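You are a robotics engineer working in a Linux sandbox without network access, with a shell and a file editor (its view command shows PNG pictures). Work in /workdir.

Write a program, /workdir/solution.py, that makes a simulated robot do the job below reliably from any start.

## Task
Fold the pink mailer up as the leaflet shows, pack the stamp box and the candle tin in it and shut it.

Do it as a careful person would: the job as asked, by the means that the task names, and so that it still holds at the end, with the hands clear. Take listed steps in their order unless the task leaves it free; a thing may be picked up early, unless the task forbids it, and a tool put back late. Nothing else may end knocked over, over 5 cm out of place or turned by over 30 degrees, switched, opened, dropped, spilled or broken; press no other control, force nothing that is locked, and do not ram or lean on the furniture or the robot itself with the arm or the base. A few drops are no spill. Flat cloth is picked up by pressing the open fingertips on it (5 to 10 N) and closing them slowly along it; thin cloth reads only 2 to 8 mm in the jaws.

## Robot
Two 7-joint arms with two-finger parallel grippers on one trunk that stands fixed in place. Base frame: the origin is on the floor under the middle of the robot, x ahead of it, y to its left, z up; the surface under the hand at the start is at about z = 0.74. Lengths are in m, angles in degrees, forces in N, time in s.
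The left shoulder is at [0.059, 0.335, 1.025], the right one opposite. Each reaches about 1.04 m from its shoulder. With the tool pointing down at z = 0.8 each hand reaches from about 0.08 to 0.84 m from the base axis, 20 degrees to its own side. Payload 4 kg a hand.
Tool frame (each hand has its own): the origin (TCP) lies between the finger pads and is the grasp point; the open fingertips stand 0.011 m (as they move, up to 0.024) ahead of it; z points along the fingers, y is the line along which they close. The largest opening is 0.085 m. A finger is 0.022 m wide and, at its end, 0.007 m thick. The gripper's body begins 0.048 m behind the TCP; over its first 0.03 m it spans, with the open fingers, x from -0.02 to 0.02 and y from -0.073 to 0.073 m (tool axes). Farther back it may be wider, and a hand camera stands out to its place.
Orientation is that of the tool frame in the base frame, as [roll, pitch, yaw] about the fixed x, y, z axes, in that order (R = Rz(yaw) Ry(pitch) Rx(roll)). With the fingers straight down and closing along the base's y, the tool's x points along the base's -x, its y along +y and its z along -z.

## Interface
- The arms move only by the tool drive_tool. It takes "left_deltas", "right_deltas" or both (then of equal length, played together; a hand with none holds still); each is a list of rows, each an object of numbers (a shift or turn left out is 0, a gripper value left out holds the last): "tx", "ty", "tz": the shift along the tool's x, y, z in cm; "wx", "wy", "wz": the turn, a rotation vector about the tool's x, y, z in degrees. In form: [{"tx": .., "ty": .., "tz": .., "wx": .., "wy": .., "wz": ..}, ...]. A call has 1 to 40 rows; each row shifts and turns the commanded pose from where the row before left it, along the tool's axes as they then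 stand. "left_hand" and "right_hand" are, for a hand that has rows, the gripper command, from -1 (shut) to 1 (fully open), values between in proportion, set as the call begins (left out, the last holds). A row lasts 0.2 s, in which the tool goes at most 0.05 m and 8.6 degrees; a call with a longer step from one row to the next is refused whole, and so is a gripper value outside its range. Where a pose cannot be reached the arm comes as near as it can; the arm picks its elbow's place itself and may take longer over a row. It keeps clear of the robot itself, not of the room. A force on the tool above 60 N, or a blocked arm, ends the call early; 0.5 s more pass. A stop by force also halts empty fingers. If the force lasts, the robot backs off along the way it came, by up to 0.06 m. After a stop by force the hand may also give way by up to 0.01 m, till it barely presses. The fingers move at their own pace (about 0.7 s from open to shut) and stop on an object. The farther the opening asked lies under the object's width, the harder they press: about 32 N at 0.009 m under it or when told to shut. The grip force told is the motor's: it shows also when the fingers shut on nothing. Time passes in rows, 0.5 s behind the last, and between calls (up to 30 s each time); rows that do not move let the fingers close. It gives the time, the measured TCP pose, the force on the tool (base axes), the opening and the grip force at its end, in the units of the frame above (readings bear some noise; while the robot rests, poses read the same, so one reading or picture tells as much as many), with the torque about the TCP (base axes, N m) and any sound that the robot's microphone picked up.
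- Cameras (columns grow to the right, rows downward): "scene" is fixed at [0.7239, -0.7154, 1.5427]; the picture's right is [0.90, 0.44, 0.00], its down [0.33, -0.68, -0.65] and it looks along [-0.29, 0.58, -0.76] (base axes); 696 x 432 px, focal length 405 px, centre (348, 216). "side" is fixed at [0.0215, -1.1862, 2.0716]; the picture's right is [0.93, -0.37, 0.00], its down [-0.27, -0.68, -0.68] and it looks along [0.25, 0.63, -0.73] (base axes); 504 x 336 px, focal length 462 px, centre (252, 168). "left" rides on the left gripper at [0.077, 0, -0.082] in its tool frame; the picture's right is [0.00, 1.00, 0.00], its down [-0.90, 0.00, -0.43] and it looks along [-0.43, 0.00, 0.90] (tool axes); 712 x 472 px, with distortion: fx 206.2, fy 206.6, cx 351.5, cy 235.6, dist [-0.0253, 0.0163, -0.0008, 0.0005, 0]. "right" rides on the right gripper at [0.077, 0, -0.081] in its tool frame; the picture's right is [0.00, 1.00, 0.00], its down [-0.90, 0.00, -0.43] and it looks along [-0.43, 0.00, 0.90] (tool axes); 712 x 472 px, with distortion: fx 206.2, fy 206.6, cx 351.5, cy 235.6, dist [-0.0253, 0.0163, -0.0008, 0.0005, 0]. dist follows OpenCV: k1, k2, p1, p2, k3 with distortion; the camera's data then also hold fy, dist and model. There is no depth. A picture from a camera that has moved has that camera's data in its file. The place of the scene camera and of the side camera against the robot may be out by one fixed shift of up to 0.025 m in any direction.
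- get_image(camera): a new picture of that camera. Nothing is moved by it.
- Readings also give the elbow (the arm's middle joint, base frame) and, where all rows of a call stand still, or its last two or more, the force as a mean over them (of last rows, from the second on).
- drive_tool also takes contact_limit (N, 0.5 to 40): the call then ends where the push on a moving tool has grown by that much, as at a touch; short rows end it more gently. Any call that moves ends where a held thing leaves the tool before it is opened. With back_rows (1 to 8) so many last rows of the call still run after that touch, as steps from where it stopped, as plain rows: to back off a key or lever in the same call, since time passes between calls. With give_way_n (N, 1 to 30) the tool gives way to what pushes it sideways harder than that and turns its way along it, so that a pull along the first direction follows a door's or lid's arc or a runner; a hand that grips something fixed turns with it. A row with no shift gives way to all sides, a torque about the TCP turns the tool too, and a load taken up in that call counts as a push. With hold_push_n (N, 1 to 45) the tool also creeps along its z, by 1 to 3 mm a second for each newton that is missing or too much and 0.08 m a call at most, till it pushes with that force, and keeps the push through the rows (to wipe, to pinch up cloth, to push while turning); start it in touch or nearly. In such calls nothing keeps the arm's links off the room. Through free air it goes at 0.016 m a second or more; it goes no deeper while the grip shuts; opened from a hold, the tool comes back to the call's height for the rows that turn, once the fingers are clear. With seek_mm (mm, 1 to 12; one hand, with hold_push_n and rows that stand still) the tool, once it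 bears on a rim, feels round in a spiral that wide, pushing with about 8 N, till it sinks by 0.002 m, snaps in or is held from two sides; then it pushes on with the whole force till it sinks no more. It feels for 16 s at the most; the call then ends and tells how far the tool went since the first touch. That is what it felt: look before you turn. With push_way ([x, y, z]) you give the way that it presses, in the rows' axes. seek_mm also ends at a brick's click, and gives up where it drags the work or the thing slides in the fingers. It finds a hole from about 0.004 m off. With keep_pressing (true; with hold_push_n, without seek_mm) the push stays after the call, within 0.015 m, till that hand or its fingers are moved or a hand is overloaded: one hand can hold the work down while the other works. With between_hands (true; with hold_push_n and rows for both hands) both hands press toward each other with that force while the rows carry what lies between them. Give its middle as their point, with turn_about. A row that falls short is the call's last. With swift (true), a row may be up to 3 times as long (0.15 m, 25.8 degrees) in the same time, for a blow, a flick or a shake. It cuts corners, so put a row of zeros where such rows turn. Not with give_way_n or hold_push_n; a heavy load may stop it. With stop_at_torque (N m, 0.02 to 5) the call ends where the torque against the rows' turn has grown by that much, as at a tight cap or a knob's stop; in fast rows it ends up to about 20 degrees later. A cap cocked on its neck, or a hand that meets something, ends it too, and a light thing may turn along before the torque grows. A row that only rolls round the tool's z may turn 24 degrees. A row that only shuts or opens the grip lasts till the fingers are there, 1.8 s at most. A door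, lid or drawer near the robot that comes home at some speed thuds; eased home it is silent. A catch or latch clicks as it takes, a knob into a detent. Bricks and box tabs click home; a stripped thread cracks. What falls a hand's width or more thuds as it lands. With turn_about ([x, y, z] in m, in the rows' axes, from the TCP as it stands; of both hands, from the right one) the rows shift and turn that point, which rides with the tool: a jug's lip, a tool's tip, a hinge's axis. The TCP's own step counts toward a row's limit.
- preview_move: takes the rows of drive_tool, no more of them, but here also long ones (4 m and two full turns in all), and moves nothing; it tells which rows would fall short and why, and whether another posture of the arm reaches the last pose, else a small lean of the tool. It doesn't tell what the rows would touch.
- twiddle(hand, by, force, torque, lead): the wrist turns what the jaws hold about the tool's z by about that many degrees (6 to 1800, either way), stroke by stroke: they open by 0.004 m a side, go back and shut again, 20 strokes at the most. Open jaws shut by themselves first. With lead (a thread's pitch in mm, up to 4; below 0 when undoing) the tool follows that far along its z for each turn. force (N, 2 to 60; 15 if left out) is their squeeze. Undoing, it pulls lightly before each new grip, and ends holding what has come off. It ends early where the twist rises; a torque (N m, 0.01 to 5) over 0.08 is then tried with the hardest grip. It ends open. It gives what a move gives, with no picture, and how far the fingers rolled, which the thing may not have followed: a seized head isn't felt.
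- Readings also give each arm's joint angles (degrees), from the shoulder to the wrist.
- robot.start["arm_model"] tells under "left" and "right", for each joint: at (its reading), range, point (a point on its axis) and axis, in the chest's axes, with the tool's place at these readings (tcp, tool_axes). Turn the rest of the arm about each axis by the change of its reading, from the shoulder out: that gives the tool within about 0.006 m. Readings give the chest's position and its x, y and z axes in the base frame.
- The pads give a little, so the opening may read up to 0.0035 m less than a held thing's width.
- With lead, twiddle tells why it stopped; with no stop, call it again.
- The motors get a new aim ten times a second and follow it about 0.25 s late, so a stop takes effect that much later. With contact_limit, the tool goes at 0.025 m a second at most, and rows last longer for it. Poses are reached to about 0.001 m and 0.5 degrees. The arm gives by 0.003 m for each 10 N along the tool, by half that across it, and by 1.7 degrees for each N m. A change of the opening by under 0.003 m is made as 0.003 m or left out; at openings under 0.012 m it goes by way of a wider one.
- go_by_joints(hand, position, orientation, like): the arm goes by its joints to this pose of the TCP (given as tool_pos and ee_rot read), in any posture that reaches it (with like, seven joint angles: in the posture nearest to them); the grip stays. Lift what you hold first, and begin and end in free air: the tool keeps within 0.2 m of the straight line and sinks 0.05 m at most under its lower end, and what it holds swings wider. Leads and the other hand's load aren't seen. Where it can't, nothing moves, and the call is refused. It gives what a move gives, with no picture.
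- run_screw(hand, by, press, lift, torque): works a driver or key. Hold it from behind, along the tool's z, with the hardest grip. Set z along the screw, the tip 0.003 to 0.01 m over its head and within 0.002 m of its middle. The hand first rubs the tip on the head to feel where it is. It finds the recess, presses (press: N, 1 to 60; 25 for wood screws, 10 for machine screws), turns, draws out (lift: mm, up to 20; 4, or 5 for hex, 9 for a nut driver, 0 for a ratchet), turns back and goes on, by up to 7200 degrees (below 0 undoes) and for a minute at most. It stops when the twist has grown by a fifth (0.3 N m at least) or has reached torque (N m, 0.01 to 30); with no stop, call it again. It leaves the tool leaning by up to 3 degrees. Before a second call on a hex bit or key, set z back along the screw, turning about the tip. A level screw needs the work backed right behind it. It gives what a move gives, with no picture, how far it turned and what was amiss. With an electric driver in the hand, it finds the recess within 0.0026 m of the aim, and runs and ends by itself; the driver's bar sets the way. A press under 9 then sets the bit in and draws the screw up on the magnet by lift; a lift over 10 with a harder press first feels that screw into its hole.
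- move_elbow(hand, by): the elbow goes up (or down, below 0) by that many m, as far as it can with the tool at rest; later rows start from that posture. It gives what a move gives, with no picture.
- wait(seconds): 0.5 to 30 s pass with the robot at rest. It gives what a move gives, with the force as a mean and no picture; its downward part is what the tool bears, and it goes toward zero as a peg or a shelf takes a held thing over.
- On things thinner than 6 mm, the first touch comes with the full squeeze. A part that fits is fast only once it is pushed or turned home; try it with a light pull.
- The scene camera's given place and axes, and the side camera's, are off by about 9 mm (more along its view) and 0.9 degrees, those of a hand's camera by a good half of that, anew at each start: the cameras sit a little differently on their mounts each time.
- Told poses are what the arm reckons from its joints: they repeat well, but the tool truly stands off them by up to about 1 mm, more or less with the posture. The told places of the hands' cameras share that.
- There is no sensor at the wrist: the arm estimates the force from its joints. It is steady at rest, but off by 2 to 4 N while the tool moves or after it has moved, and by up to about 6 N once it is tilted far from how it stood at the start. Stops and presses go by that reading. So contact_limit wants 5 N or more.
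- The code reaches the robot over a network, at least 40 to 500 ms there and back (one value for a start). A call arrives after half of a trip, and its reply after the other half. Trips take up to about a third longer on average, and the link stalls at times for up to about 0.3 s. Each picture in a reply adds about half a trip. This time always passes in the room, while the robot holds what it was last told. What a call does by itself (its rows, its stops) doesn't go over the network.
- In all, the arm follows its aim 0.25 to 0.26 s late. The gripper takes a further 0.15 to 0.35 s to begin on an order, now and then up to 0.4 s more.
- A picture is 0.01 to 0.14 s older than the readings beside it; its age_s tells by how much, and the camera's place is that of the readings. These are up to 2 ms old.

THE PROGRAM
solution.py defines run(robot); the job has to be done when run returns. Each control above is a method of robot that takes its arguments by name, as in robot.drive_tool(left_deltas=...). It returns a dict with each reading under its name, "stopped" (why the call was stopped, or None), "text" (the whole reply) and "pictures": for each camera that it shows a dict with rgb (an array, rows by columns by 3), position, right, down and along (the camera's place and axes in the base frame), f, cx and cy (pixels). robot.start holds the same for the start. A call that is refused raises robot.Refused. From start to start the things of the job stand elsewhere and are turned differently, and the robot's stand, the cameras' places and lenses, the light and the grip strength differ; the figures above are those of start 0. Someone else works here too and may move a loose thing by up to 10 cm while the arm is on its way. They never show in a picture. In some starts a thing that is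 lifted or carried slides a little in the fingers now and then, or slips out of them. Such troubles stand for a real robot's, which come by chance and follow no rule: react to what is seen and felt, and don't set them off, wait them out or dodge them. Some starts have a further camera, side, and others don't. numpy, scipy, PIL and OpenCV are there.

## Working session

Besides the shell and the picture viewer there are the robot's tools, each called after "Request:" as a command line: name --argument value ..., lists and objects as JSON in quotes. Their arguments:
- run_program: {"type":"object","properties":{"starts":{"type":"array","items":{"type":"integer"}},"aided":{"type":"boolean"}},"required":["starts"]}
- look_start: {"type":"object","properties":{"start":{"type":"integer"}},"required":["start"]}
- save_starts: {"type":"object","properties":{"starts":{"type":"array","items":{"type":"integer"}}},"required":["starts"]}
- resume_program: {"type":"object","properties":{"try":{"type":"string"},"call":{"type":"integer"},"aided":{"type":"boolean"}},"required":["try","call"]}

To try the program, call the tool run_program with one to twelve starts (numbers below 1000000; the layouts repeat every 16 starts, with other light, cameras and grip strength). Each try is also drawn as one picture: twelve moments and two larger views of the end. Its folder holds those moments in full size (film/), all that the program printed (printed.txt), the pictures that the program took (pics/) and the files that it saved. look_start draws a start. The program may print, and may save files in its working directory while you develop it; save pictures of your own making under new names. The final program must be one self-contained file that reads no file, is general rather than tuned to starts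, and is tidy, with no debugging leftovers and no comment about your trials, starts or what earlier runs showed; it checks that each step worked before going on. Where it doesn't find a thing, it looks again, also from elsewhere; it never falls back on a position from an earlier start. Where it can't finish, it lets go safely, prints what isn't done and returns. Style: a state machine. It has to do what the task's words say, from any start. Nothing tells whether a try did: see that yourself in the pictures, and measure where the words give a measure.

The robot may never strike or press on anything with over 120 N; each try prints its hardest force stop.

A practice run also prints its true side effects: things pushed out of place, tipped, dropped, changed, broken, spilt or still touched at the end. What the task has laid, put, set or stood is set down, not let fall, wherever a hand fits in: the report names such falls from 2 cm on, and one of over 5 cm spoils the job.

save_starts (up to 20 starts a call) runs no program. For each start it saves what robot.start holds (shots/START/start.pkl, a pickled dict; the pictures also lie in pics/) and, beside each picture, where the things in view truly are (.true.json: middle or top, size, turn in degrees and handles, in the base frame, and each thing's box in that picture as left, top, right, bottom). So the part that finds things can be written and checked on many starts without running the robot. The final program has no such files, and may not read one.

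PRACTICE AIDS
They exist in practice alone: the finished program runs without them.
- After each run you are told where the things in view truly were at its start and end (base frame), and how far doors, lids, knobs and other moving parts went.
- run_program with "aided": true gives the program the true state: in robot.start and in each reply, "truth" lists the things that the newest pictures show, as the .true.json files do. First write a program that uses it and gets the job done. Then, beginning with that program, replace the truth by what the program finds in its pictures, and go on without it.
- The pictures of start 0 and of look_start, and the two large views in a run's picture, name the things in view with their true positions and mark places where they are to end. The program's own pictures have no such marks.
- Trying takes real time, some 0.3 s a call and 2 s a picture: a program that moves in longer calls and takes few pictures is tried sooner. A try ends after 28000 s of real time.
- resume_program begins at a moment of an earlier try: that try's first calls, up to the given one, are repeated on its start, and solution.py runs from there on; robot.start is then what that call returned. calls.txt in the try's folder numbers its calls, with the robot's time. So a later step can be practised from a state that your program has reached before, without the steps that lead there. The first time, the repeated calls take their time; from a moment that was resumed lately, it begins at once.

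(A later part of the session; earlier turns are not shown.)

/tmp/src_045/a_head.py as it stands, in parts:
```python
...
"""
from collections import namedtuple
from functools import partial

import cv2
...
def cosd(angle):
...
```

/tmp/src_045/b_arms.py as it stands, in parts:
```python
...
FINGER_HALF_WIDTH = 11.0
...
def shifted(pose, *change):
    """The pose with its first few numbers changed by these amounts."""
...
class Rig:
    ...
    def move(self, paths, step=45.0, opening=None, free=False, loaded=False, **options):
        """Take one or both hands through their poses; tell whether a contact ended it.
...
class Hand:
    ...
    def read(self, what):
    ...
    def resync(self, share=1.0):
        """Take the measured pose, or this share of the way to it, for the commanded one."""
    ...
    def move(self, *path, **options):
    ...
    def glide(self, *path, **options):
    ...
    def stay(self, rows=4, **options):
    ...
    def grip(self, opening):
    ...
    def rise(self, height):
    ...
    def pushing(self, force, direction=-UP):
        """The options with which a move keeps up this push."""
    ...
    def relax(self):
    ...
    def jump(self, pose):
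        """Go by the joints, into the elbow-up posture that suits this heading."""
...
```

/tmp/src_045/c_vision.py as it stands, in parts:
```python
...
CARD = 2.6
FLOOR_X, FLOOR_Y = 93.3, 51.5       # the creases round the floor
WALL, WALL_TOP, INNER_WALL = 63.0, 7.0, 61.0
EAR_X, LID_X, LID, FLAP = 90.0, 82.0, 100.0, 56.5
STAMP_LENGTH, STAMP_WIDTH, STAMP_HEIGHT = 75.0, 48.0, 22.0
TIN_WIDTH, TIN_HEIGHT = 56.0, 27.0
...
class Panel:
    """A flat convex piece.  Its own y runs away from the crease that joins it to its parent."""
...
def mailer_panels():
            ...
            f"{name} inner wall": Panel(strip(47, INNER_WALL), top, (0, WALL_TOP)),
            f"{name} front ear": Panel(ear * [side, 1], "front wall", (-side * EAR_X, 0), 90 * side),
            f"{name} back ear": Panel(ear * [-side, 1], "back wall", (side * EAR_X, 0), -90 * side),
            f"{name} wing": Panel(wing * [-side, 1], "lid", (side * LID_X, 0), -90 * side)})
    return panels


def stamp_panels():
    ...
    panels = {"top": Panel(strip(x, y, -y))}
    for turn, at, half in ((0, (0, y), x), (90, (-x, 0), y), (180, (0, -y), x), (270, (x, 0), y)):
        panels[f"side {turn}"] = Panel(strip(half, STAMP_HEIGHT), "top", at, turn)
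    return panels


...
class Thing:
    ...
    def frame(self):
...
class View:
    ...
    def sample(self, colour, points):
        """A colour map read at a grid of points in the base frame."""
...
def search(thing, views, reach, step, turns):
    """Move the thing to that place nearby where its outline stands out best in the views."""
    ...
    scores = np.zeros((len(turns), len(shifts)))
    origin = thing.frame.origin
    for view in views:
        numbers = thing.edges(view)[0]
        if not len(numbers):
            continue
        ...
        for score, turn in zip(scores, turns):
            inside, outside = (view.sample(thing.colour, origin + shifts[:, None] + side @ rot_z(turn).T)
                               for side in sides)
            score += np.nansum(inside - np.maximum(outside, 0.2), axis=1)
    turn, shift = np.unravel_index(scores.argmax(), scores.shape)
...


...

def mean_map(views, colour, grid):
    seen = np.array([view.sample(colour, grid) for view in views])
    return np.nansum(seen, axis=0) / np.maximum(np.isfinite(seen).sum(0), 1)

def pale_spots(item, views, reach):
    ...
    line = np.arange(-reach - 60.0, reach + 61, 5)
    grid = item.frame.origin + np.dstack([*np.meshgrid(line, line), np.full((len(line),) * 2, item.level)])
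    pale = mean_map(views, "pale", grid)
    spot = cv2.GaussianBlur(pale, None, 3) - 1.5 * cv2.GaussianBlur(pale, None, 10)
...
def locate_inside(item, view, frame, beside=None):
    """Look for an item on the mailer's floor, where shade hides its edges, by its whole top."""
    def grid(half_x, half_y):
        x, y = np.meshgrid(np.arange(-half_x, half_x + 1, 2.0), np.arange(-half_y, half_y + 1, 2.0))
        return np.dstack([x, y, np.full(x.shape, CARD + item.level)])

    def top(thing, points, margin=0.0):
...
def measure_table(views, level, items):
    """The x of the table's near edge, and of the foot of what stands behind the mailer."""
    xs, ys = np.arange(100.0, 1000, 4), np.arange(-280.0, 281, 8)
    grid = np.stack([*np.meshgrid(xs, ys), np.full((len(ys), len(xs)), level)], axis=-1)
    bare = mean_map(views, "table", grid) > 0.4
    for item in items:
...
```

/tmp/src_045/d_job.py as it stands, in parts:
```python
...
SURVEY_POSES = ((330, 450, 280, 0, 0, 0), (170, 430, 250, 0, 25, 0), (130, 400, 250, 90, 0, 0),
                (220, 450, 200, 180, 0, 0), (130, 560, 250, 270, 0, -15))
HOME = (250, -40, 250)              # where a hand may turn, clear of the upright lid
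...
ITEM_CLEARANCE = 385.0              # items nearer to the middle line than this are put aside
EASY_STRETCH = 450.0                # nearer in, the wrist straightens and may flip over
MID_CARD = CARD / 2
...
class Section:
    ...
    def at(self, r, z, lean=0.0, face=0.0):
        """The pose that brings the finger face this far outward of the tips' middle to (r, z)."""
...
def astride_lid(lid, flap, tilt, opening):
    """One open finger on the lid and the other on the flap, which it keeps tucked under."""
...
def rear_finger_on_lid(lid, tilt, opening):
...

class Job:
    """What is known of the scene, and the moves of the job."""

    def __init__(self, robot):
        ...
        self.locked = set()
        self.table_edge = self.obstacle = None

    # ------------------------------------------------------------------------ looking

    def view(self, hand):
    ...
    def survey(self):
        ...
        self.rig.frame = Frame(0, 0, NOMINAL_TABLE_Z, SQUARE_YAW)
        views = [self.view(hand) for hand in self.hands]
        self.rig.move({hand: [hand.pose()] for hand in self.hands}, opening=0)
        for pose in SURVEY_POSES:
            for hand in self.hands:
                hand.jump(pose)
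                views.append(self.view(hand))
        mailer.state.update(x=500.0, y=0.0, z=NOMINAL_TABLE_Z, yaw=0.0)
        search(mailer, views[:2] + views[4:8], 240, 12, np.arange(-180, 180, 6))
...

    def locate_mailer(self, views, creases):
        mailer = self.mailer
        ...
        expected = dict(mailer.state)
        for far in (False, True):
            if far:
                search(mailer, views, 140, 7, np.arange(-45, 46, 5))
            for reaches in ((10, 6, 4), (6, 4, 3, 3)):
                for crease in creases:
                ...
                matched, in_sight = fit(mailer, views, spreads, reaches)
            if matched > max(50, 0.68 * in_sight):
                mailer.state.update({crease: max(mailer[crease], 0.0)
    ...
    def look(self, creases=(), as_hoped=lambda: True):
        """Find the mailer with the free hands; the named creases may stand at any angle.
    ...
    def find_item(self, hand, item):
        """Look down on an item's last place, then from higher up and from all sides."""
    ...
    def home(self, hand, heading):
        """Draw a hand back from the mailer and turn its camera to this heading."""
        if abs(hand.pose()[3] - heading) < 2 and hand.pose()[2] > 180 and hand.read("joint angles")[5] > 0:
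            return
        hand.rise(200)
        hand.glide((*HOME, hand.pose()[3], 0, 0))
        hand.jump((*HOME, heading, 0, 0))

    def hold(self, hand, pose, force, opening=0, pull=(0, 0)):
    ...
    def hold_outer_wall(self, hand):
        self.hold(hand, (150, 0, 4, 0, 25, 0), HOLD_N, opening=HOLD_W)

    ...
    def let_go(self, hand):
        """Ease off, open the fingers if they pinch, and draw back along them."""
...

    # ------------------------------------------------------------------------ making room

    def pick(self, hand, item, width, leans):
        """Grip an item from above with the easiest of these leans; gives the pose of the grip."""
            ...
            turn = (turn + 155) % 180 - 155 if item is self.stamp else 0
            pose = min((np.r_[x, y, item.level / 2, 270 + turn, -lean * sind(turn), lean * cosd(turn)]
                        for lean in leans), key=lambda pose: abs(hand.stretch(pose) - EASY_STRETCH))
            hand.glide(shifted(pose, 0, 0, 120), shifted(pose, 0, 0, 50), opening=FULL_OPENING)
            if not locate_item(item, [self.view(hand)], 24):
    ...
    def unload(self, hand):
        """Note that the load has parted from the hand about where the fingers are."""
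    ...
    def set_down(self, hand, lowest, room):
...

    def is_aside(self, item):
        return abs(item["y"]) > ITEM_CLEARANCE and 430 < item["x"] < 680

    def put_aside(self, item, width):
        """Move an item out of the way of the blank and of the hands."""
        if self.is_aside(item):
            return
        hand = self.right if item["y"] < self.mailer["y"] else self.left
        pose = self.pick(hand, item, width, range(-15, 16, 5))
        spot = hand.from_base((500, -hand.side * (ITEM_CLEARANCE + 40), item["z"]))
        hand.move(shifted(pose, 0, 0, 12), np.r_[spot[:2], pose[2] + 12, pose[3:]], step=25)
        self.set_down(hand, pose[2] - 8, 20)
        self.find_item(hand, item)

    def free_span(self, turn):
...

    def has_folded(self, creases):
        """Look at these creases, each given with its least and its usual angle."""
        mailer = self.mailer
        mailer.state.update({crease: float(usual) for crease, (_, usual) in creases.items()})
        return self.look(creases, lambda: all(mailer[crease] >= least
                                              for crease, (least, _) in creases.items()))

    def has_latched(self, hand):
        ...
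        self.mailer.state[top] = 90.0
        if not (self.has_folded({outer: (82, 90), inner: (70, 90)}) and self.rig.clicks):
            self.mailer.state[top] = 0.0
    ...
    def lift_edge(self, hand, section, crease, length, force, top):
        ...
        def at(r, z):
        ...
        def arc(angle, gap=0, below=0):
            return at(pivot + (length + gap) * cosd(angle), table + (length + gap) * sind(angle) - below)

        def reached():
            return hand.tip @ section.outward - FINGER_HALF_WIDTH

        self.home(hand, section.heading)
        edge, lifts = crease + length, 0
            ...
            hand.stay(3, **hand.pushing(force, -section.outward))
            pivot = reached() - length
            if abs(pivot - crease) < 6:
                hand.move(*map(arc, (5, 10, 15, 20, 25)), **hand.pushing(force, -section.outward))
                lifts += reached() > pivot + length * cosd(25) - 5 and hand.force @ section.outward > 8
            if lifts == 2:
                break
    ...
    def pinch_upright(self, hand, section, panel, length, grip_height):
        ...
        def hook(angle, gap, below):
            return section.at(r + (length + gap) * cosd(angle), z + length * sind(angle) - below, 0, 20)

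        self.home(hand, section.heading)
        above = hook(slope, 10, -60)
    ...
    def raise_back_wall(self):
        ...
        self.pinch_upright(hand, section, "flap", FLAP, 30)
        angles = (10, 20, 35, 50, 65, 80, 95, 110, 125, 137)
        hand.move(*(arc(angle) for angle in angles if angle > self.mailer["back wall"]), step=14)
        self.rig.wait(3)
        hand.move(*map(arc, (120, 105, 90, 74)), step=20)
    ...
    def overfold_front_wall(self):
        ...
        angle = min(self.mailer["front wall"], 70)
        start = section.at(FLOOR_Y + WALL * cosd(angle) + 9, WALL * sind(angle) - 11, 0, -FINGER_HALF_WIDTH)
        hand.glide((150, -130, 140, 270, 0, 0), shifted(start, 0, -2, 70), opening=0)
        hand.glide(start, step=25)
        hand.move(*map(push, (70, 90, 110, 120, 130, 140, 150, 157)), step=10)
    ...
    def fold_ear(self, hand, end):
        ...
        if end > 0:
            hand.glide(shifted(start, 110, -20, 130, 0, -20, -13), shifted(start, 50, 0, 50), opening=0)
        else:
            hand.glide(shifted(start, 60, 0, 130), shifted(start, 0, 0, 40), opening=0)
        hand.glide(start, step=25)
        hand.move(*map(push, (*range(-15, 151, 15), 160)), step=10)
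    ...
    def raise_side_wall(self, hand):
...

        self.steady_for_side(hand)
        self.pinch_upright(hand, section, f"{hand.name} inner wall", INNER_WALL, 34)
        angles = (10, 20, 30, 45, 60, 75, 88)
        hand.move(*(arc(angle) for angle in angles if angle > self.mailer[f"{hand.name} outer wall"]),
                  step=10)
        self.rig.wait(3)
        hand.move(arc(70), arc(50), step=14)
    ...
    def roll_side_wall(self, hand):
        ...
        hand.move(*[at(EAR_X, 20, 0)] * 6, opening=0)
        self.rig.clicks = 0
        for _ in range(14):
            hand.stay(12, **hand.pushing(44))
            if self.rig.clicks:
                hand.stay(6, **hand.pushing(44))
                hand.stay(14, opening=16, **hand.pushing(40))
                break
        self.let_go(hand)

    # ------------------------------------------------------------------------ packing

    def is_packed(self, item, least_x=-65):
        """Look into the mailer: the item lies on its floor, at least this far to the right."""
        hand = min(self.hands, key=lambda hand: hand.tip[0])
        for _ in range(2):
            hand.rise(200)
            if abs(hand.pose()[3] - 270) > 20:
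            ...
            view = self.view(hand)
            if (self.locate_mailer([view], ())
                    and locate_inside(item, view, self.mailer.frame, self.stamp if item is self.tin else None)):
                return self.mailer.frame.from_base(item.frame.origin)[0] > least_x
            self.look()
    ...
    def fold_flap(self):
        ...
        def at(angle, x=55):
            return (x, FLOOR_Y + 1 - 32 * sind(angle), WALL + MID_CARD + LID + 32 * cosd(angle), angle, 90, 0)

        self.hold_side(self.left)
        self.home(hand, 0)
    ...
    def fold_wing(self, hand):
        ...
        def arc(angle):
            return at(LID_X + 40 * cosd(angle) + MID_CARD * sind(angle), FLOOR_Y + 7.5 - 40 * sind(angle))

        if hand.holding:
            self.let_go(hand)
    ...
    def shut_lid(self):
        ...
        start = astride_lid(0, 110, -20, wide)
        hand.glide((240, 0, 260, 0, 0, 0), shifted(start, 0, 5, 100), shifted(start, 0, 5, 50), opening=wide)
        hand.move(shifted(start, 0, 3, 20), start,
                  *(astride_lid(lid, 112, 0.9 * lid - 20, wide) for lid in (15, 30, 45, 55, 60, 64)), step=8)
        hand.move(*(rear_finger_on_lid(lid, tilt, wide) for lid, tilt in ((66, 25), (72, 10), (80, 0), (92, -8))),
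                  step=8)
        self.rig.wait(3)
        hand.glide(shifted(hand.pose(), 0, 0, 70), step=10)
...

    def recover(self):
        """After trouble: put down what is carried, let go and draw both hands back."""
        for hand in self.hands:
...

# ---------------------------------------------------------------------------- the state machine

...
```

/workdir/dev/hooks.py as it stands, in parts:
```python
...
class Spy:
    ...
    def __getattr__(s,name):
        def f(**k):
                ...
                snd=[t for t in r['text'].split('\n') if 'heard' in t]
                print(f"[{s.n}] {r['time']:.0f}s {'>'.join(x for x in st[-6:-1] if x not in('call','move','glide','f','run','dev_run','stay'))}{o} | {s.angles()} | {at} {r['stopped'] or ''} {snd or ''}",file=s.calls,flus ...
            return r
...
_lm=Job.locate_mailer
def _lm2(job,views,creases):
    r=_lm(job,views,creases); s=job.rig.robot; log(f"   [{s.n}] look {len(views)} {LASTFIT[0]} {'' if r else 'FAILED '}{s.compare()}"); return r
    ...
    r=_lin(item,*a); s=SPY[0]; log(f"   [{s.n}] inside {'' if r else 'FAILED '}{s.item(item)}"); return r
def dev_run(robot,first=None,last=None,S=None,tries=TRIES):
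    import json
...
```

```bash
cd /workdir; cat > /tmp/ed1.py <<'E'
import re
def sub(f,a,b):
    s=open(f).read(); assert s.count(a)==1,(s.count(a),a); open(f,'w').write(s.replace(a,b))
J='src/d_job.py'
sub(J,'''            if abs(pivot - crease) < 6:
                hand.move(*map(arc, (5, 10, 15, 20, 25)), **hand.pushing(force, -section.outward))
                lifts += reached() > pivot + length * cosd(25) - 5 and hand.force @ section.outward > 8
''','''            if abs(pivot - crease) < 8:
                hand.move(*map(arc, (5, 10, 15, 20, 25)), **hand.pushing(force, -section.outward))
                lifts += hand.force @ section.outward > 6
''')
sub(J,'''        def reached():
            return hand.tip @ section.outward - FINGER_HALF_WIDTH

''','')
sub(J,'pivot = reached() - length','pivot = hand.tip @ section.outward - FINGER_HALF_WIDTH - length')
sub(J,'''        self.rig.clicks = 0
        for _ in range(14):
            hand.stay(12, **hand.pushing(44))
            if self.rig.clicks:
                hand.stay(6, **hand.pushing(44))
                hand.stay(14, opening=16, **hand.pushing(40))
                break
        self.let_go(hand)
''','''        for _ in range(14):
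            hand.stay(12, **hand.pushing(44))
            if self.rig.clicks:
                break
        hand.stay(6, **hand.pushing(44))
        hand.relax()
        hand.grip(16)
        hand.stay(18, **hand.pushing(40))       # the palm now flattens the wall's top
        self.let_go(hand)
''')
sub(J,'''        self.steady_for_side(hand)
        self.pinch_upright(hand, section, f"{hand.name} inner wall"''','''        self.rig.clicks = 0
        self.steady_for_side(hand)
        self.pinch_upright(hand, section, f"{hand.name} inner wall"''')
sub(J,'HOLD_N, opening=HOLD_W','30, opening=66')
sub(J,'''        for far in (False, True):
            if far:
                search(mailer, views, 140, 7, np.arange(-45, 46, 5))
''','''        for reach, turn in ((0, 0), (140, 45), (240, 180)):
            if reach:
                search(mailer, views, reach, reach / 20, np.arange(-turn, turn + 1, 5))
''')
sub(J,'max(50, 0.68 * in_sight)','max(36, 0.68 * in_sight)')
s=open(J).read(); i=s.index('# ---------------------------------------------------------------------------- the state machine')
open(J,'w').write(s[:i].rstrip('\n')+'\n')
E
python3 /tmp/ed1.py; grep -h "look" runs/045_*/log.txt | awk '{gsub(/[(),]/,"",$4); gsub(/[(),]/,"",$5); print $3,$4,$5, int(100*$4/$5)}' | sort -k2 -n | head -12; echo; grep -h "look" runs/045_*/log.txt | awk '{gsub(/[(),]/,"",$4); gsub(/[(),]/,"",$5); print $3,$4,$5, int(100*$4/$5)}' | sort -k4 -n | head -8; sed -n '/STATE 20 /,$p' runs/045_start109/log.txt | cut -c1-75
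```

```text
1 43 43 100
1 50 50 100
1 55 57 96
1 56 60 93
1 60 63 95
1 60 67 89
1 62 66 93
1 65 68 95
1 65 69 94
1 69 73 94
1 70 72 97
1 73 79 92

1 83 111 74
1 122 147 82
1 150 180 83
1 130 153 84
2 201 237 84
1 138 162 85
1 139 163 85
1 143 168 85
[578] 1242s STATE 20 pack the stamp box
   [588] look 2 (252, 264) at 488,-1,-90.1 err 0,-2,-0.1 F=88 B=89 lfe=90/8
   [590] item stamp box 500,-425 in box [425.  12.] err -0,-0,-0 z751 tilt0
   [592] item stamp box 500,-426 in box [426.  13.] err 0,-1,-0 z751 tilt0
   [603] look 1 (115, 121) at 488,0,-90.3 err 0,-1,-0.3 F=86/89 B=89 lfe=90
   [603] inside stamp box 492,-16 in box [16.  4.] err 0,-1,-0 z754 tilt0
[603] 1289s STATE 21 shove the stamp box
   [610] look 1 (104, 116) at 488,-5,-90.2 err -0,1,-0.2 F=88/89 B=89 lfe=9
   [610] inside stamp box 492,-53 in box [48.  4.] err -0,1,1 z754 tilt0
[610] 1302s STATE 22 pack the candle tin
   [614] look 2 (255, 265) at 489,-7,-89.9 err 1,-1,0.1 F=88 B=89 lfe=90/89
   [616] item candle tin 501,426 in box [-433.   12.] err -0,-0,-0 z753 til
   [618] item candle tin 500,426 in box [-433.   12.] err -1,-0,-0 z753 til
   [629] look 1 (118, 119) at 489,-6,-90.1 err 1,-0,-0.1 F=86/89 B=90 lfe=9
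   [629] inside candle tin 495,12 in box [-18.   6.] err -1,-1,0 z756 tilt0
[629] 1335s STATE 23 fold the flap
   [635] look 1 (120, 121) at 489,-8,-89.5 err 1,-1,0.5 F=88/89 B=89/89 lfe
   [646] look 1 (87, 101) at 489,-8,-89.7 err -0,-1,0.3 F=88/90 B=91/89 T=6
[646] 1384s STATE 24 fold the right wing
   [659] look 1 (86, 87) at 490,-8,-89.3 err 0,-1,0.7 F=88/90 B=89/90 T=61/
   [663] look 3 (282, 295) at 490,-9,-89.5 err -0,-2,0.5 F=88/90 B=89/90 T=
[663] 1433s STATE 25 fold the left wing
   [673] look 2 (171, 179) at 489,-8,-89.7 err 1,-1,0.3 F=88 B=90 T=59/60 l
   [679] look 1 (60, 63) at 488,-8,-89.8 err 1,-0,0.2 F=87/90 B=89/90 T=59/
   [695] look 1 (43, 43) FAILED at 488,-8,-89.8 err 1,-1,-0.8 F=87/90 B=89/
   [699] look 3 (223, 232) at 487,-7,-89.6 err 0,-0,-0.6 F=86/90 B=89/90 T=
[699] 1523s STATE 26 shut the lid
   [709] look 2 (139, 148) at 486,-8,-89.3 err 0,-1,0.7 F=89 B=91 T=58/60 l
   [720] look 1 (60, 67) at 487,-7,-89.8 err 1,-0,0.2 F=88/90 B=91/90 T=61/
   [742] look 2 (186, 203) at 487,-7,-89.5 err 1,-1,0.5 F=88 B=89 Lid=133 T
ALL DONE 1623.0 at 487,-7,-89.5 err 1,-1,0.5 F=88 B=89 Lid=133 T=92 lfe=90/
```

```bash
cd /workdir; cat > /tmp/ed2.py <<'E'
def sub(f,a,b):
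    s=open(f).read(); assert s.count(a)==1,(s.count(a),a); open(f,'w').write(s.replace(a,b))
J='src/d_job.py'; B='src/b_arms.py'
sub(J,'''        for reach, turn in ((0, 0), (140, 45), (240, 180)):
''','''        is_flat = mailer["front wall"] < 15
        for reach, turn in [(0, 0), (140, 45)] + [(240, 180)] * bool(is_flat):
''')
sub(J,'max(36, 0.68 * in_sight)','max(50, 0.68 * in_sight)')
sub(J,'''        views = [self.view(hand) for hand in self.hands]
        self.rig.move({hand: [hand.pose()] for hand in self.hands}, opening=0)
        for pose in SURVEY_POSES:
            for hand in self.hands:
                hand.jump(pose)
''','''        views = [self.view(hand) for hand in self.hands]
        self.rig.move({hand: [hand.pose()] for hand in self.hands}, opening=0)
        offset = next(self.survey_offsets)
        for pose in SURVEY_POSES:
            for hand in self.hands:
                hand.jump(shifted(pose, *offset))
''')
sub(J,'''        self.table_edge = self.obstacle = None
''','''        self.table_edge = self.obstacle = None
        self.survey_offsets = cycle(((0, 0, 0), (40, -30, 50), (70, 20, 0)))
''')
sub('src/a_head.py','''from collections import namedtuple
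from functools import partial
''','''from collections import deque, namedtuple
from functools import partial
from itertools import cycle
''')
sub(J,'''        if abs(hand.pose()[3] - heading) < 2 and hand.pose()[2] > 180 and hand.read("joint angles")[5] > 0:
            return
        hand.rise(200)
        hand.glide((*HOME, hand.pose()[3], 0, 0))
        hand.jump((*HOME, heading, 0, 0))
''','''        wrist_flipped = hand.read("joint angles")[5] <= 0
        if abs(hand.pose()[3] - heading) < 2 and hand.pose()[2] > 180 and not wrist_flipped:
            return
        hand.rise(200)
        hand.glide((*HOME, hand.pose()[3], 0, 0))
        try:
            hand.jump((*HOME, heading, 0, 0))
        except Trouble:
            hand.glide(shifted(hand.pose(), 40, 20, 40))
            hand.jump((*HOME, heading, 0, 0))
''')
E
python3 /tmp/ed2.py; cat > src/e_machine.py <<'E'
# ---------------------------------------------------------------------------- the state machine

State = namedtuple("State", "goal act reached")
SETBACKS_ALLOWED = 4    # in each state


def states_of(job):
    """The states in their order, each with its move and the check that lets the next begin."""
    stamp, tin, right, left = job.stamp, job.tin, job.right, job.left

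    def folded(*creases):
        """The check that creases, each given with its least and its usual angle, are folded."""
        return partial(job.has_folded, *creases)

    yield State("find the things", job.survey, lambda: job.table_edge is not None)
    for item, width in ((stamp, STAMP_WIDTH), (tin, TIN_WIDTH)):
        yield State(f"put the {item.name} aside", partial(job.put_aside, item, width),
                    partial(job.is_aside, item))
    yield State("lay the blank square", partial(job.bring_to, "front"),
                partial(job.lies_at, "front"))

    yield State("lift the front wall", job.lift_front_wall, folded(("front wall", 25, 43)))
    for hand in (right, left):
        yield State(f"lift the {hand.name} inner wall", partial(job.lift_inner_wall, hand),
                    folded((f"{hand.name} inner wall", 20, 35)))
    yield State("lift the flap", job.lift_flap, folded(("flap", 25, 45)))

    yield State("raise the back wall", job.raise_back_wall,
                folded(("back wall", 60, 73), ("flap", -30, 10)))
    yield State("overfold the back wall", job.overfold_back_wall, folded(("back wall", 84, 87)))
    yield State("overfold the front wall", job.overfold_front_wall, folded(("front wall", 85, 89)))
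    for hand in (left, right):
        for end, name in ((1, "back"), (-1, "front")):
            yield State(f"fold the {hand.name} {name} ear", partial(job.fold_ear, hand, end),
                        folded((f"{hand.name} {name} ear", 82, 91)))
    yield State("straighten the walls", job.straighten_walls,
                folded(("front wall", 85, 89), ("back wall", 85, 88)))
    for hand in (right, left):
        yield State(f"raise the {hand.name} side wall", partial(job.raise_side_wall, hand),
                    folded((f"{hand.name} outer wall", 35, 46), (f"{hand.name} inner wall", 0, 27)))
        yield State(f"roll the {hand.name} side wall", partial(job.roll_side_wall, hand),
                    partial(job.has_latched, hand))

    yield State("pack the stamp box", partial(job.pack, stamp, STAMP_WIDTH, 15),
                partial(job.is_packed, stamp))
    yield State("shove the stamp box", job.shove_stamp_box, partial(job.is_packed, stamp, 42))
    yield State("pack the candle tin", partial(job.pack, tin, TIN_WIDTH, -19),
                partial(job.is_packed, tin))

    yield State("fold the flap", job.fold_flap, folded(("flap", 50, 62)))
    for hand in (right, left):
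        yield State(f"fold the {hand.name} wing", partial(job.fold_wing, hand),
                    folded((f"{hand.name} wing", 85, 92)))
    yield State("shut the lid", job.shut_lid, folded(("lid", 84, 89), ("flap", 70, 91)))


class Machine:
    """Goes through the states.  Each phase of a state returns the phase that follows it:

    act -> check -> act of the next state, or of the same one if its goal is not reached;
    any phase in trouble -> recover -> check;  too many setbacks in one state -> give_up.
    """

    def __init__(self, job):
        self.job = job
        self.pending = deque(states_of(job))
        self.setbacks = 0

    def run(self):
        phase = self.act
        while phase:
            try:
                phase = phase()
            except Trouble as trouble:
                phase = self.after_setback(trouble, self.recover)

    def after_setback(self, reason, phase):
        print(f"Setback while trying to {self.pending[0].goal}: {reason}.")
        self.setbacks += 1
        return phase if self.setbacks <= SETBACKS_ALLOWED else self.give_up

    def act(self):
        self.pending[0].act()
        return self.check

    def check(self):
        if not self.pending[0].reached():
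            return self.after_setback("it is not seen to be done", self.act)
        self.pending.popleft()
        self.setbacks = 0
        return self.act if self.pending else self.finish

    def recover(self):
        for hand in self.job.hands:
            self.job.withdraw(hand)
        return self.check

    def finish(self):
        print("The mailer is folded, packed and shut.")

    def give_up(self):
        for hand in self.job.hands:
            try:
                self.job.withdraw(hand)
            except Trouble as trouble:
                print(f"The {hand.name} hand is not drawn back: {trouble}.")
        print("Not done: " + "; ".join(state.goal for state in self.pending) + ".")


def run(robot):
    Machine(Job(robot)).run()
E
cat > /tmp/ed3.py <<'E'
def sub(f,a,b):
    s=open(f).read(); assert s.count(a)==1,(s.count(a),a); open(f,'w').write(s.replace(a,b))
J='src/d_job.py'
s=open(J).read(); i=s.index('\n    def recover(self):'); open(J,'w').write(s[:i])
sub(J,'''    # ------------------------------------------------------------------------ making room
''','''    def withdraw(self, hand):
        """After trouble: put down what is carried, let go and draw back."""
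        hand.resync()
        if hand.load and hand.read("grip_force") > 3:
            self.set_down(hand, 0, 7)
        if hand.load:
            self.unload(hand)
        if hand.holding or hand.pose()[2] < 190 or hand.width > 0.3:
            self.let_go(hand)

    # ------------------------------------------------------------------------ making room
''')
sub(J,'''    def has_folded(self, creases):
        """Look at these creases, each given with its least and its usual angle."""
        mailer = self.mailer
        mailer.state.update({crease: float(usual) for crease, (_, usual) in creases.items()})
        return self.look(creases, lambda: all(mailer[crease] >= least
                                              for crease, (least, _) in creases.items()))
''','''    def has_folded(self, *creases):
        """Look at these creases, each given with its least and its usual angle."""
        mailer = self.mailer
        mailer.state.update({crease: float(usual) for crease, _, usual in creases})
        return self.look([crease for crease, *_ in creases],
                         lambda: all(mailer[crease] >= least for crease, least, _ in creases))
''')
sub(J,'self.has_folded({outer: (82, 90), inner: (70, 90)})','self.has_folded((outer, 82, 90), (inner, 70, 90))')
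E
python3 /tmp/ed3.py; awk 'length>100{print FILENAME": "FNR": "length}' src/*
```

```text
src/c_vision.py: 54: 101
src/c_vision.py: 211: 105
src/c_vision.py: 303: 107
src/d_job.py: 286: 102
src/d_job.py: 430: 105
src/d_job.py: 482: 104
src/d_job.py: 537: 108
src/d_job.py: 554: 104
src/d_job.py: 603: 102
src/d_job.py: 651: 112
src/d_job.py: 692: 110
src/d_job.py: 711: 106
src/d_job.py: 737: 109
src/d_job.py: 739: 109
src/d_job.py: 740: 114
```

```bash
cd /workdir; cat > /tmp/ed4.py <<'E'
def sub(f,a,b):
    s=open(f).read(); assert s.count(a)==1,(s.count(a),a); open(f,'w').write(s.replace(a,b))
J='src/d_job.py'; V='src/c_vision.py'; M='src/e_machine.py'
sub(V,'''    for turn, at, half in ((0, (0, y), x), (90, (-x, 0), y), (180, (0, -y), x), (270, (x, 0), y)):
''','''    for turn, at, half in ((0, (0, y), x), (90, (-x, 0), y), (180, (0, -y), x), (270, (x, 0), y)):
''')
sub(V,'''            f"{name} front ear": Panel(ear * [side, 1], "front wall", (-side * EAR_X, 0), 90 * side),
''','''            f"{name} front ear": Panel(ear * [side, 1], "front wall", (-side * EAR_X, 0),
                                       90 * side),
''')
sub(V,'''            inside, outside = (view.sample(thing.colour, origin + shifts[:, None] + side @ rot_z(turn).T)
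                               for side in sides)
''','''            inside, outside = (view.sample(thing.colour, origins + side @ rot_z(turn).T)
                               for side in sides)
''')
sub(V,'''    origin = thing.frame.origin
    for view in views:
''','''    origin = thing.frame.origin
    origins = origin + shifts[:, None]
    for view in views:
''')
sub(V,'''    grid = item.frame.origin + np.dstack([*np.meshgrid(line, line), np.full((len(line),) * 2, item.level)])
''','''    grid = item.frame.origin + level_grid(line, line, item.level)
''')
sub(V,'''def mean_map(views, colour, grid):
''','''def level_grid(xs, ys, z):
    return np.dstack([*np.meshgrid(xs, ys), np.full((len(ys), len(xs)), z)])


def mean_map(views, colour, grid):
''')
sub(V,'''        x, y = np.meshgrid(np.arange(-half_x, half_x + 1, 2.0), np.arange(-half_y, half_y + 1, 2.0))
        return np.dstack([x, y, np.full(x.shape, CARD + item.level)])
''','''        return level_grid(np.arange(-half_x, half_x + 1, 2.0), np.arange(-half_y, half_y + 1, 2.0),
                          CARD + item.level)
''')
sub(V,'''    xs, ys = np.arange(100.0, 1000, 4), np.arange(-280.0, 281, 8)
    grid = np.stack([*np.meshgrid(xs, ys), np.full((len(ys), len(xs)), level)], axis=-1)
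''','''    xs = np.arange(100.0, 1000, 4)
    grid = level_grid(xs, np.arange(-280.0, 281, 8), level)
''')
sub(J,'''            pose = min((np.r_[x, y, item.level / 2, 270 + turn, -lean * sind(turn), lean * cosd(turn)]
                        for lean in leans), key=lambda pose: abs(hand.stretch(pose) - EASY_STRETCH))
''','''            poses = [np.r_[x, y, item.level / 2, 270 + turn, -lean * sind(turn), lean * cosd(turn)]
                     for lean in leans]
            pose = min(poses, key=lambda pose: abs(hand.stretch(pose) - EASY_STRETCH))
''')
sub(J,'''            return at(pivot + (length + gap) * cosd(angle), table + (length + gap) * sind(angle) - below)
''','''            radius = length + gap
            return at(pivot + radius * cosd(angle), table + radius * sind(angle) - below)
''')
sub(J,'''            return section.at(r + (length + gap) * cosd(angle), z + length * sind(angle) - below, 0, 20)
''','''            return section.at(r + (length + gap) * cosd(angle), z + length * sind(angle) - below,
                              face=20)
''')
sub(J,'''        start = section.at(FLOOR_Y + WALL * cosd(angle) + 9, WALL * sind(angle) - 11, 0, -FINGER_HALF_WIDTH)
''','''        start = section.at(FLOOR_Y + WALL * cosd(angle) + 9, WALL * sind(angle) - 11,
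                           face=-FINGER_HALF_WIDTH)
''')
sub(J,'''            hand.glide(shifted(start, 110, -20, 130, 0, -20, -13), shifted(start, 50, 0, 50), opening=0)
        else:
            hand.glide(shifted(start, 60, 0, 130), shifted(start, 0, 0, 40), opening=0)
''','''            way = shifted(start, 110, -20, 130, 0, -20, -13), shifted(start, 50, 0, 50)
        else:
            way = shifted(start, 60, 0, 130), shifted(start, 0, 0, 40)
        hand.glide(*way, opening=0)
''')
sub(J,'''        angles = (10, 20, 30, 45, 60, 75, 88)
        hand.move(*(arc(angle) for angle in angles if angle > self.mailer[f"{hand.name} outer wall"]),
                  step=10)
''','''        angles, now = (10, 20, 30, 45, 60, 75), self.mailer[f"{hand.name} outer wall"]
        hand.move(*(arc(angle) for angle in angles if angle > now), arc(88), step=10)
''')
sub(J,'''        angles = (10, 20, 35, 50, 65, 80, 95, 110, 125, 137)
        hand.move(*(arc(angle) for angle in angles if angle > self.mailer["back wall"]), step=14)
''','''        angles, now = (10, 20, 35, 50, 65, 80, 95, 110, 125), self.mailer["back wall"]
        hand.move(*(arc(angle) for angle in angles if angle > now), arc(137), step=14)
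''')
sub(J,'''        hand = min(self.hands, key=lambda hand: hand.tip[0])
''','''        hand = min(self.hands, key=lambda hand: hand.tip[0])
        beside = self.stamp if item is self.tin else None
''')
sub(J,'''            if (self.locate_mailer([view], ())
                    and locate_inside(item, view, self.mailer.frame, self.stamp if item is self.tin else None)):
''','''            if self.locate_mailer([view]) and locate_inside(item, view, self.mailer.frame, beside):
''')
sub(J,'def locate_mailer(self, views, creases):','def locate_mailer(self, views, creases=()):')
sub(J,'''            return (x, FLOOR_Y + 1 - 32 * sind(angle), WALL + MID_CARD + LID + 32 * cosd(angle), angle, 90, 0)
''','''            return (x, FLOOR_Y + 1 - 32 * sind(angle), WALL + MID_CARD + LID + 32 * cosd(angle),
                    angle, 90, 0)
''')
sub(J,'''            return at(LID_X + 40 * cosd(angle) + MID_CARD * sind(angle), FLOOR_Y + 7.5 - 40 * sind(angle))
''','''            return at(LID_X + 40 * cosd(angle) + MID_CARD * sind(angle),
                      FLOOR_Y + 7.5 - 40 * sind(angle))
''')
sub(J,'''        hand.glide((240, 0, 260, 0, 0, 0), shifted(start, 0, 5, 100), shifted(start, 0, 5, 50), opening=wide)
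        hand.move(shifted(start, 0, 3, 20), start,
                  *(astride_lid(lid, 112, 0.9 * lid - 20, wide) for lid in (15, 30, 45, 55, 60, 64)), step=8)
        hand.move(*(rear_finger_on_lid(lid, tilt, wide) for lid, tilt in ((66, 25), (72, 10), (80, 0), (92, -8))),
                  step=8)
''','''        guide = [astride_lid(lid, 112, 0.9 * lid - 20, wide) for lid in (15, 30, 45, 55, 60, 64)]
        press = [rear_finger_on_lid(lid, tilt, wide)
                 for lid, tilt in ((66, 25), (72, 10), (80, 0), (92, -8))]
        hand.glide((240, 0, 260, 0, 0, 0), shifted(start, 0, 5, 100), shifted(start, 0, 5, 50),
                   opening=wide)
        hand.move(shifted(start, 0, 3, 20), start, *guide, step=8)
        hand.move(*press, step=8)
''')
sub(J,'''    def is_aside(self, item):
        return abs(item["y"]) > ITEM_CLEARANCE and 430 < item["x"] < 680

    def put_aside(self, item, width):
        """Move an item out of the way of the blank and of the hands."""
        if self.is_aside(item):
            return
        hand = self.right if item["y"] < self.mailer["y"] else self.left
''','''    def hand_for(self, item):
        return self.right if item["y"] < self.mailer["y"] else self.left

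    def is_aside(self, item):
        self.find_item(self.hand_for(item), item)
        return out_of_the_way(item)

    def put_aside(self, item, width):
        if out_of_the_way(item):
            return
        hand = self.hand_for(item)
''')
sub(J,'''        self.set_down(hand, pose[2] - 8, 20)
        self.find_item(hand, item)
''','''        self.set_down(hand, pose[2] - 8, 20)
''')
sub(J,'''        hand = self.right if item["y"] < self.mailer["y"] else self.left
        pose = self.pick(hand, item, width, [-12])
''','''        hand = self.hand_for(item)
        pose = self.pick(hand, item, width, [-12])
''')
sub(J,'''class Job:
''','''def out_of_the_way(item):
    """The item stands clear of the turning blank and of the hands, and within easy reach."""
    return abs(item["y"]) > ITEM_CLEARANCE and 430 < item["x"] < 680


class Job:
''')
sub(M,'''                partial(job.lies_at, "front"))
''','''                partial(job.look, as_hoped=partial(job.lies_at, "front", 1.5)))
''')
E
python3 /tmp/ed4.py; awk 'length>100{print FILENAME": "FNR": "length}' src/*
python3 - <<'E'
s=open('/workdir/dev/hooks.py').read()
i=s.index('def dev_run(')
s=s[:i]+'''class DevMachine(Machine):
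    def index(s): return s.total-len(s.pending)
    def act(s):
        import json
        if s.last and s.index()>s.last: return None
        s.snaps[s.spy.n]=dict(snapshot(s.job),i=s.index(),goal=s.pending[0].goal); json.dump(s.snaps,open('snaps.json','w'))
        if s.index()==1 and not s.setbacks: log('   table',s.job.table_edge,s.job.obstacle,s.job.mailer['z'],s.spy.compare())
        log(f"[{s.spy.n}] {s.job.rig.reading['time']:.0f}s STATE {s.index()} {s.pending[0].goal}")
        super().act(); return s.check
    def after_setback(s,reason,phase):
        log(f'   [{s.spy.n}] TROUBLE {reason}' if isinstance(reason,Trouble) else '   NOT REACHED')
        return super().after_setback(reason,phase)
    def finish(s): log('ALL DONE',s.job.rig.reading['time'],s.spy.compare())
    def give_up(s): log('GAVE UP'); super().give_up()
def dev_run(robot,first=None,last=None,S=None,tries=None,prep=None):
    global SETBACKS_ALLOWED
    if tries: SETBACKS_ALLOWED=tries-1
    spy=Spy(robot); SPY[:]=[spy]; job=Job(spy); spy.job=job; m=DevMachine(job); m.spy=spy; m.snaps={}; m.total=len(m.pending); m.last=last
    if S:
        restore(job,S)
        for _ in range(first): m.pending.popleft()
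    try:
        if prep: prep(job,*job.hands,job.rig,spy,m)
        m.run()
    except Exception: log(traceback.format_exc())
    pickle.dump(dict(pics=spy.pics,mounts=snapshot(job)['mounts']),open('data.pkl','wb'))
'''
s=s.replace("def _lm2(job,views,creases):","def _lm2(job,views,creases=()):").replace("'dev_run','stay')","'dev_run','stay','act','check')")
open('/workdir/dev/hooks.py','w').write(s)
open('/workdir/dev/mk','w').write('''#!/usr/bin/env python3
"""dev/mk final | [last=index] [tries=n] [from=RUN:CALL] [state=i] [prep=file]"""
import sys,json,glob,py_compile
W='/workdir/'
s=''.join(open(W+f'src/{f}.py').read().rstrip('\\n')+'\\n\\n\\n' for f in('a_head','b_arms','c_vision','d_job','e_machine'))
if sys.argv[1:]==['final']:
    s=s.rstrip('\\n')+'\\n'
else:
    A=dict(a.split('=',1) for a in sys.argv[1:]); S=None; n=0
    if 'from' in A:
        r,n=A['from'].split(':'); S=json.load(open(W+f'runs/{r}/snaps.json')); S=S[max((k for k in S if int(k)<=int(n)),key=int)]; print(S['goal'])
    s+=f'N0={n}\\n'+open(W+'dev/hooks.py').read()+'\\nprep=None\\n'
    if 'prep' in A: s+=open(A['prep']).read()
    s+=f"\\ndef run(robot):\\n    dev_run(robot,{int(A.get('state',S['i'])) if S else None},{A.get('last')},{S!r},{A.get('tries')},prep)\\n"
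open(W+'solution.py','w').write(s); py_compile.compile(W+'solution.py',doraise=True)
''')
E
dev/mk final; python3 -m pyflakes solution.py 2>&1 | head; wc -l solution.py; cat dev/vt.py | head -30
```

```text
python3.13: No module named pyflakes
1569 solution.py
import sys,glob,json,time,re; sys.path.insert(0,'/workdir/dev')
from cam import load
from mont import mont
from PIL import Image
NOMINAL_TABLE_Z=740.0
for f in ('a_head','b_arms','c_vision'): exec(open(f'/workdir/src/{f}.py').read())
np.set_printoptions(precision=1,suppress=True,linewidth=200)
def truth(s):
    T={}
    for f in glob.glob(f'/workdir/shots/{s}/pics/*.true.json'): T.update({t['name']:t for t in json.load(open(f))['things']})
    return T
def tpose(T):
    m=T['pink mailer']; K={'front wall':(0,-51.5),'back wall':(0,51.5),'left outer wall':(-93.3,0),'right outer wall':(93.3,0),'left inner wall':(-163.2,0),'right inner wall':(163.2,0),'lid':(0,114.4),'tuck flap':(0,214.2)}
    K={k:v for k,v in K.items() if 'pink mailer '+k in T}
    a=np.array([(0,0)]+list(K.values()))@[1,1j]; c=np.array([m['centre'][:2]]+[T['pink mailer '+k]['pivot'][:2] for k in K])@[1000,1000j]
    r=((c-c.mean())*(a-a.mean()).conj()).sum(); r/=abs(r); o=c.mean()-r*a.mean()
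    return np.array([o.real,o.imag,np.degrees(np.angle(r))])
def draw(things,v,sc=2,crop=True):
    im=cv2.resize(v.picture['rgb'],None,fx=sc,fy=sc,interpolation=cv2.INTER_CUBIC); U=[]
    for t in things:
        n,P,_,_=t.edges(v); g=set(find_edges(t,v,2)[0]); u=np.c_[v.project(P)]; U.append(u)
        for k,p in zip(n,u): cv2.circle(im,tuple((((p+.5)*sc-.5)*8).astype(int)),8,(0,255,0) if k in g else (0,0,255),-1,shift=3)
    U=np.vstack(U)
    if crop and len(U):
        a=np.clip(U.min(0)-15,0,[690,450])*sc; b=np.clip(U.max(0)+15,20,[712,472])*sc; im=im[int(a[1]):int(b[1]),int(a[0]):int(b[0])]
    return Image.fromarray(im)
def Mailer(): return Thing('mailer',mailer_panels(),'pink',CARD/2,CARD)
def survey(s,start=False):
    M={h:dict.fromkeys(range(6),0.0) for h in('right','left')}
    F=[f for f in sorted(glob.glob(f'/workdir/runs/036_start{s}/pics/*.png')) if ('left' in f or 'right' in f) and (start or '000_' not in f)]
```

```bash
cd /workdir; cat > dev/lint.py <<'E'
import ast,builtins,re,collections
src=open('/workdir/solution.py').read(); t=ast.parse(src)
import symtable
top=symtable.symtable(src,'s','exec'); G={s.get_name() for s in top.get_symbols() if s.is_assigned() or s.is_imported() or s.is_namespace()}
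def walk(tb):
    for s in tb.get_symbols():
        if s.is_global() and s.get_name() not in G and not hasattr(builtins,s.get_name()): print('UNDEFINED',s.get_name(),tb.get_name())
        if tb.get_type()=='function' and s.is_local() and not s.is_referenced() and not s.get_name().startswith(('_','.')) and s.get_name()!='self':
            def used(x): return any(any(y.get_name()==s.get_name() and y.is_free() for y in c.get_symbols()) or used(c) for c in x.get_children())
            if not used(tb): print('unused local',s.get_name(),tb.get_name())
    for c in tb.get_children(): walk(c)
walk(top)
W=collections.Counter(re.findall(r'\w+',src))
names=G|{n.name for n in ast.walk(t) if isinstance(n,ast.FunctionDef)}
print('once:',[n for n in names if W[n]<2])
attrs={n.attr for n in ast.walk(t) if isinstance(n,ast.Attribute) and isinstance(n.value,ast.Name) and n.value.id in('self','job','hand')}
stored={n.attr for n in ast.walk(t) if isinstance(n,ast.Attribute) and isinstance(n.ctx,ast.Store)}
print('attr?',attrs-stored-names)
E
python3 dev/lint.py
```

```text
unused local here interpolate
unused local row interpolate
unused local force yield_to
unused local pose yield_to
unused local dark __init__
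unused local score search
unused local lines edge_drops
unused local colour mean_map
unused local grid mean_map
UNDEFINED thing top
UNDEFINED points top
UNDEFINED margin top
unused local x pick
unused local y pick
unused local rim free_span
unused local pose drag
once: ['__getitem__']
attr? set()
```

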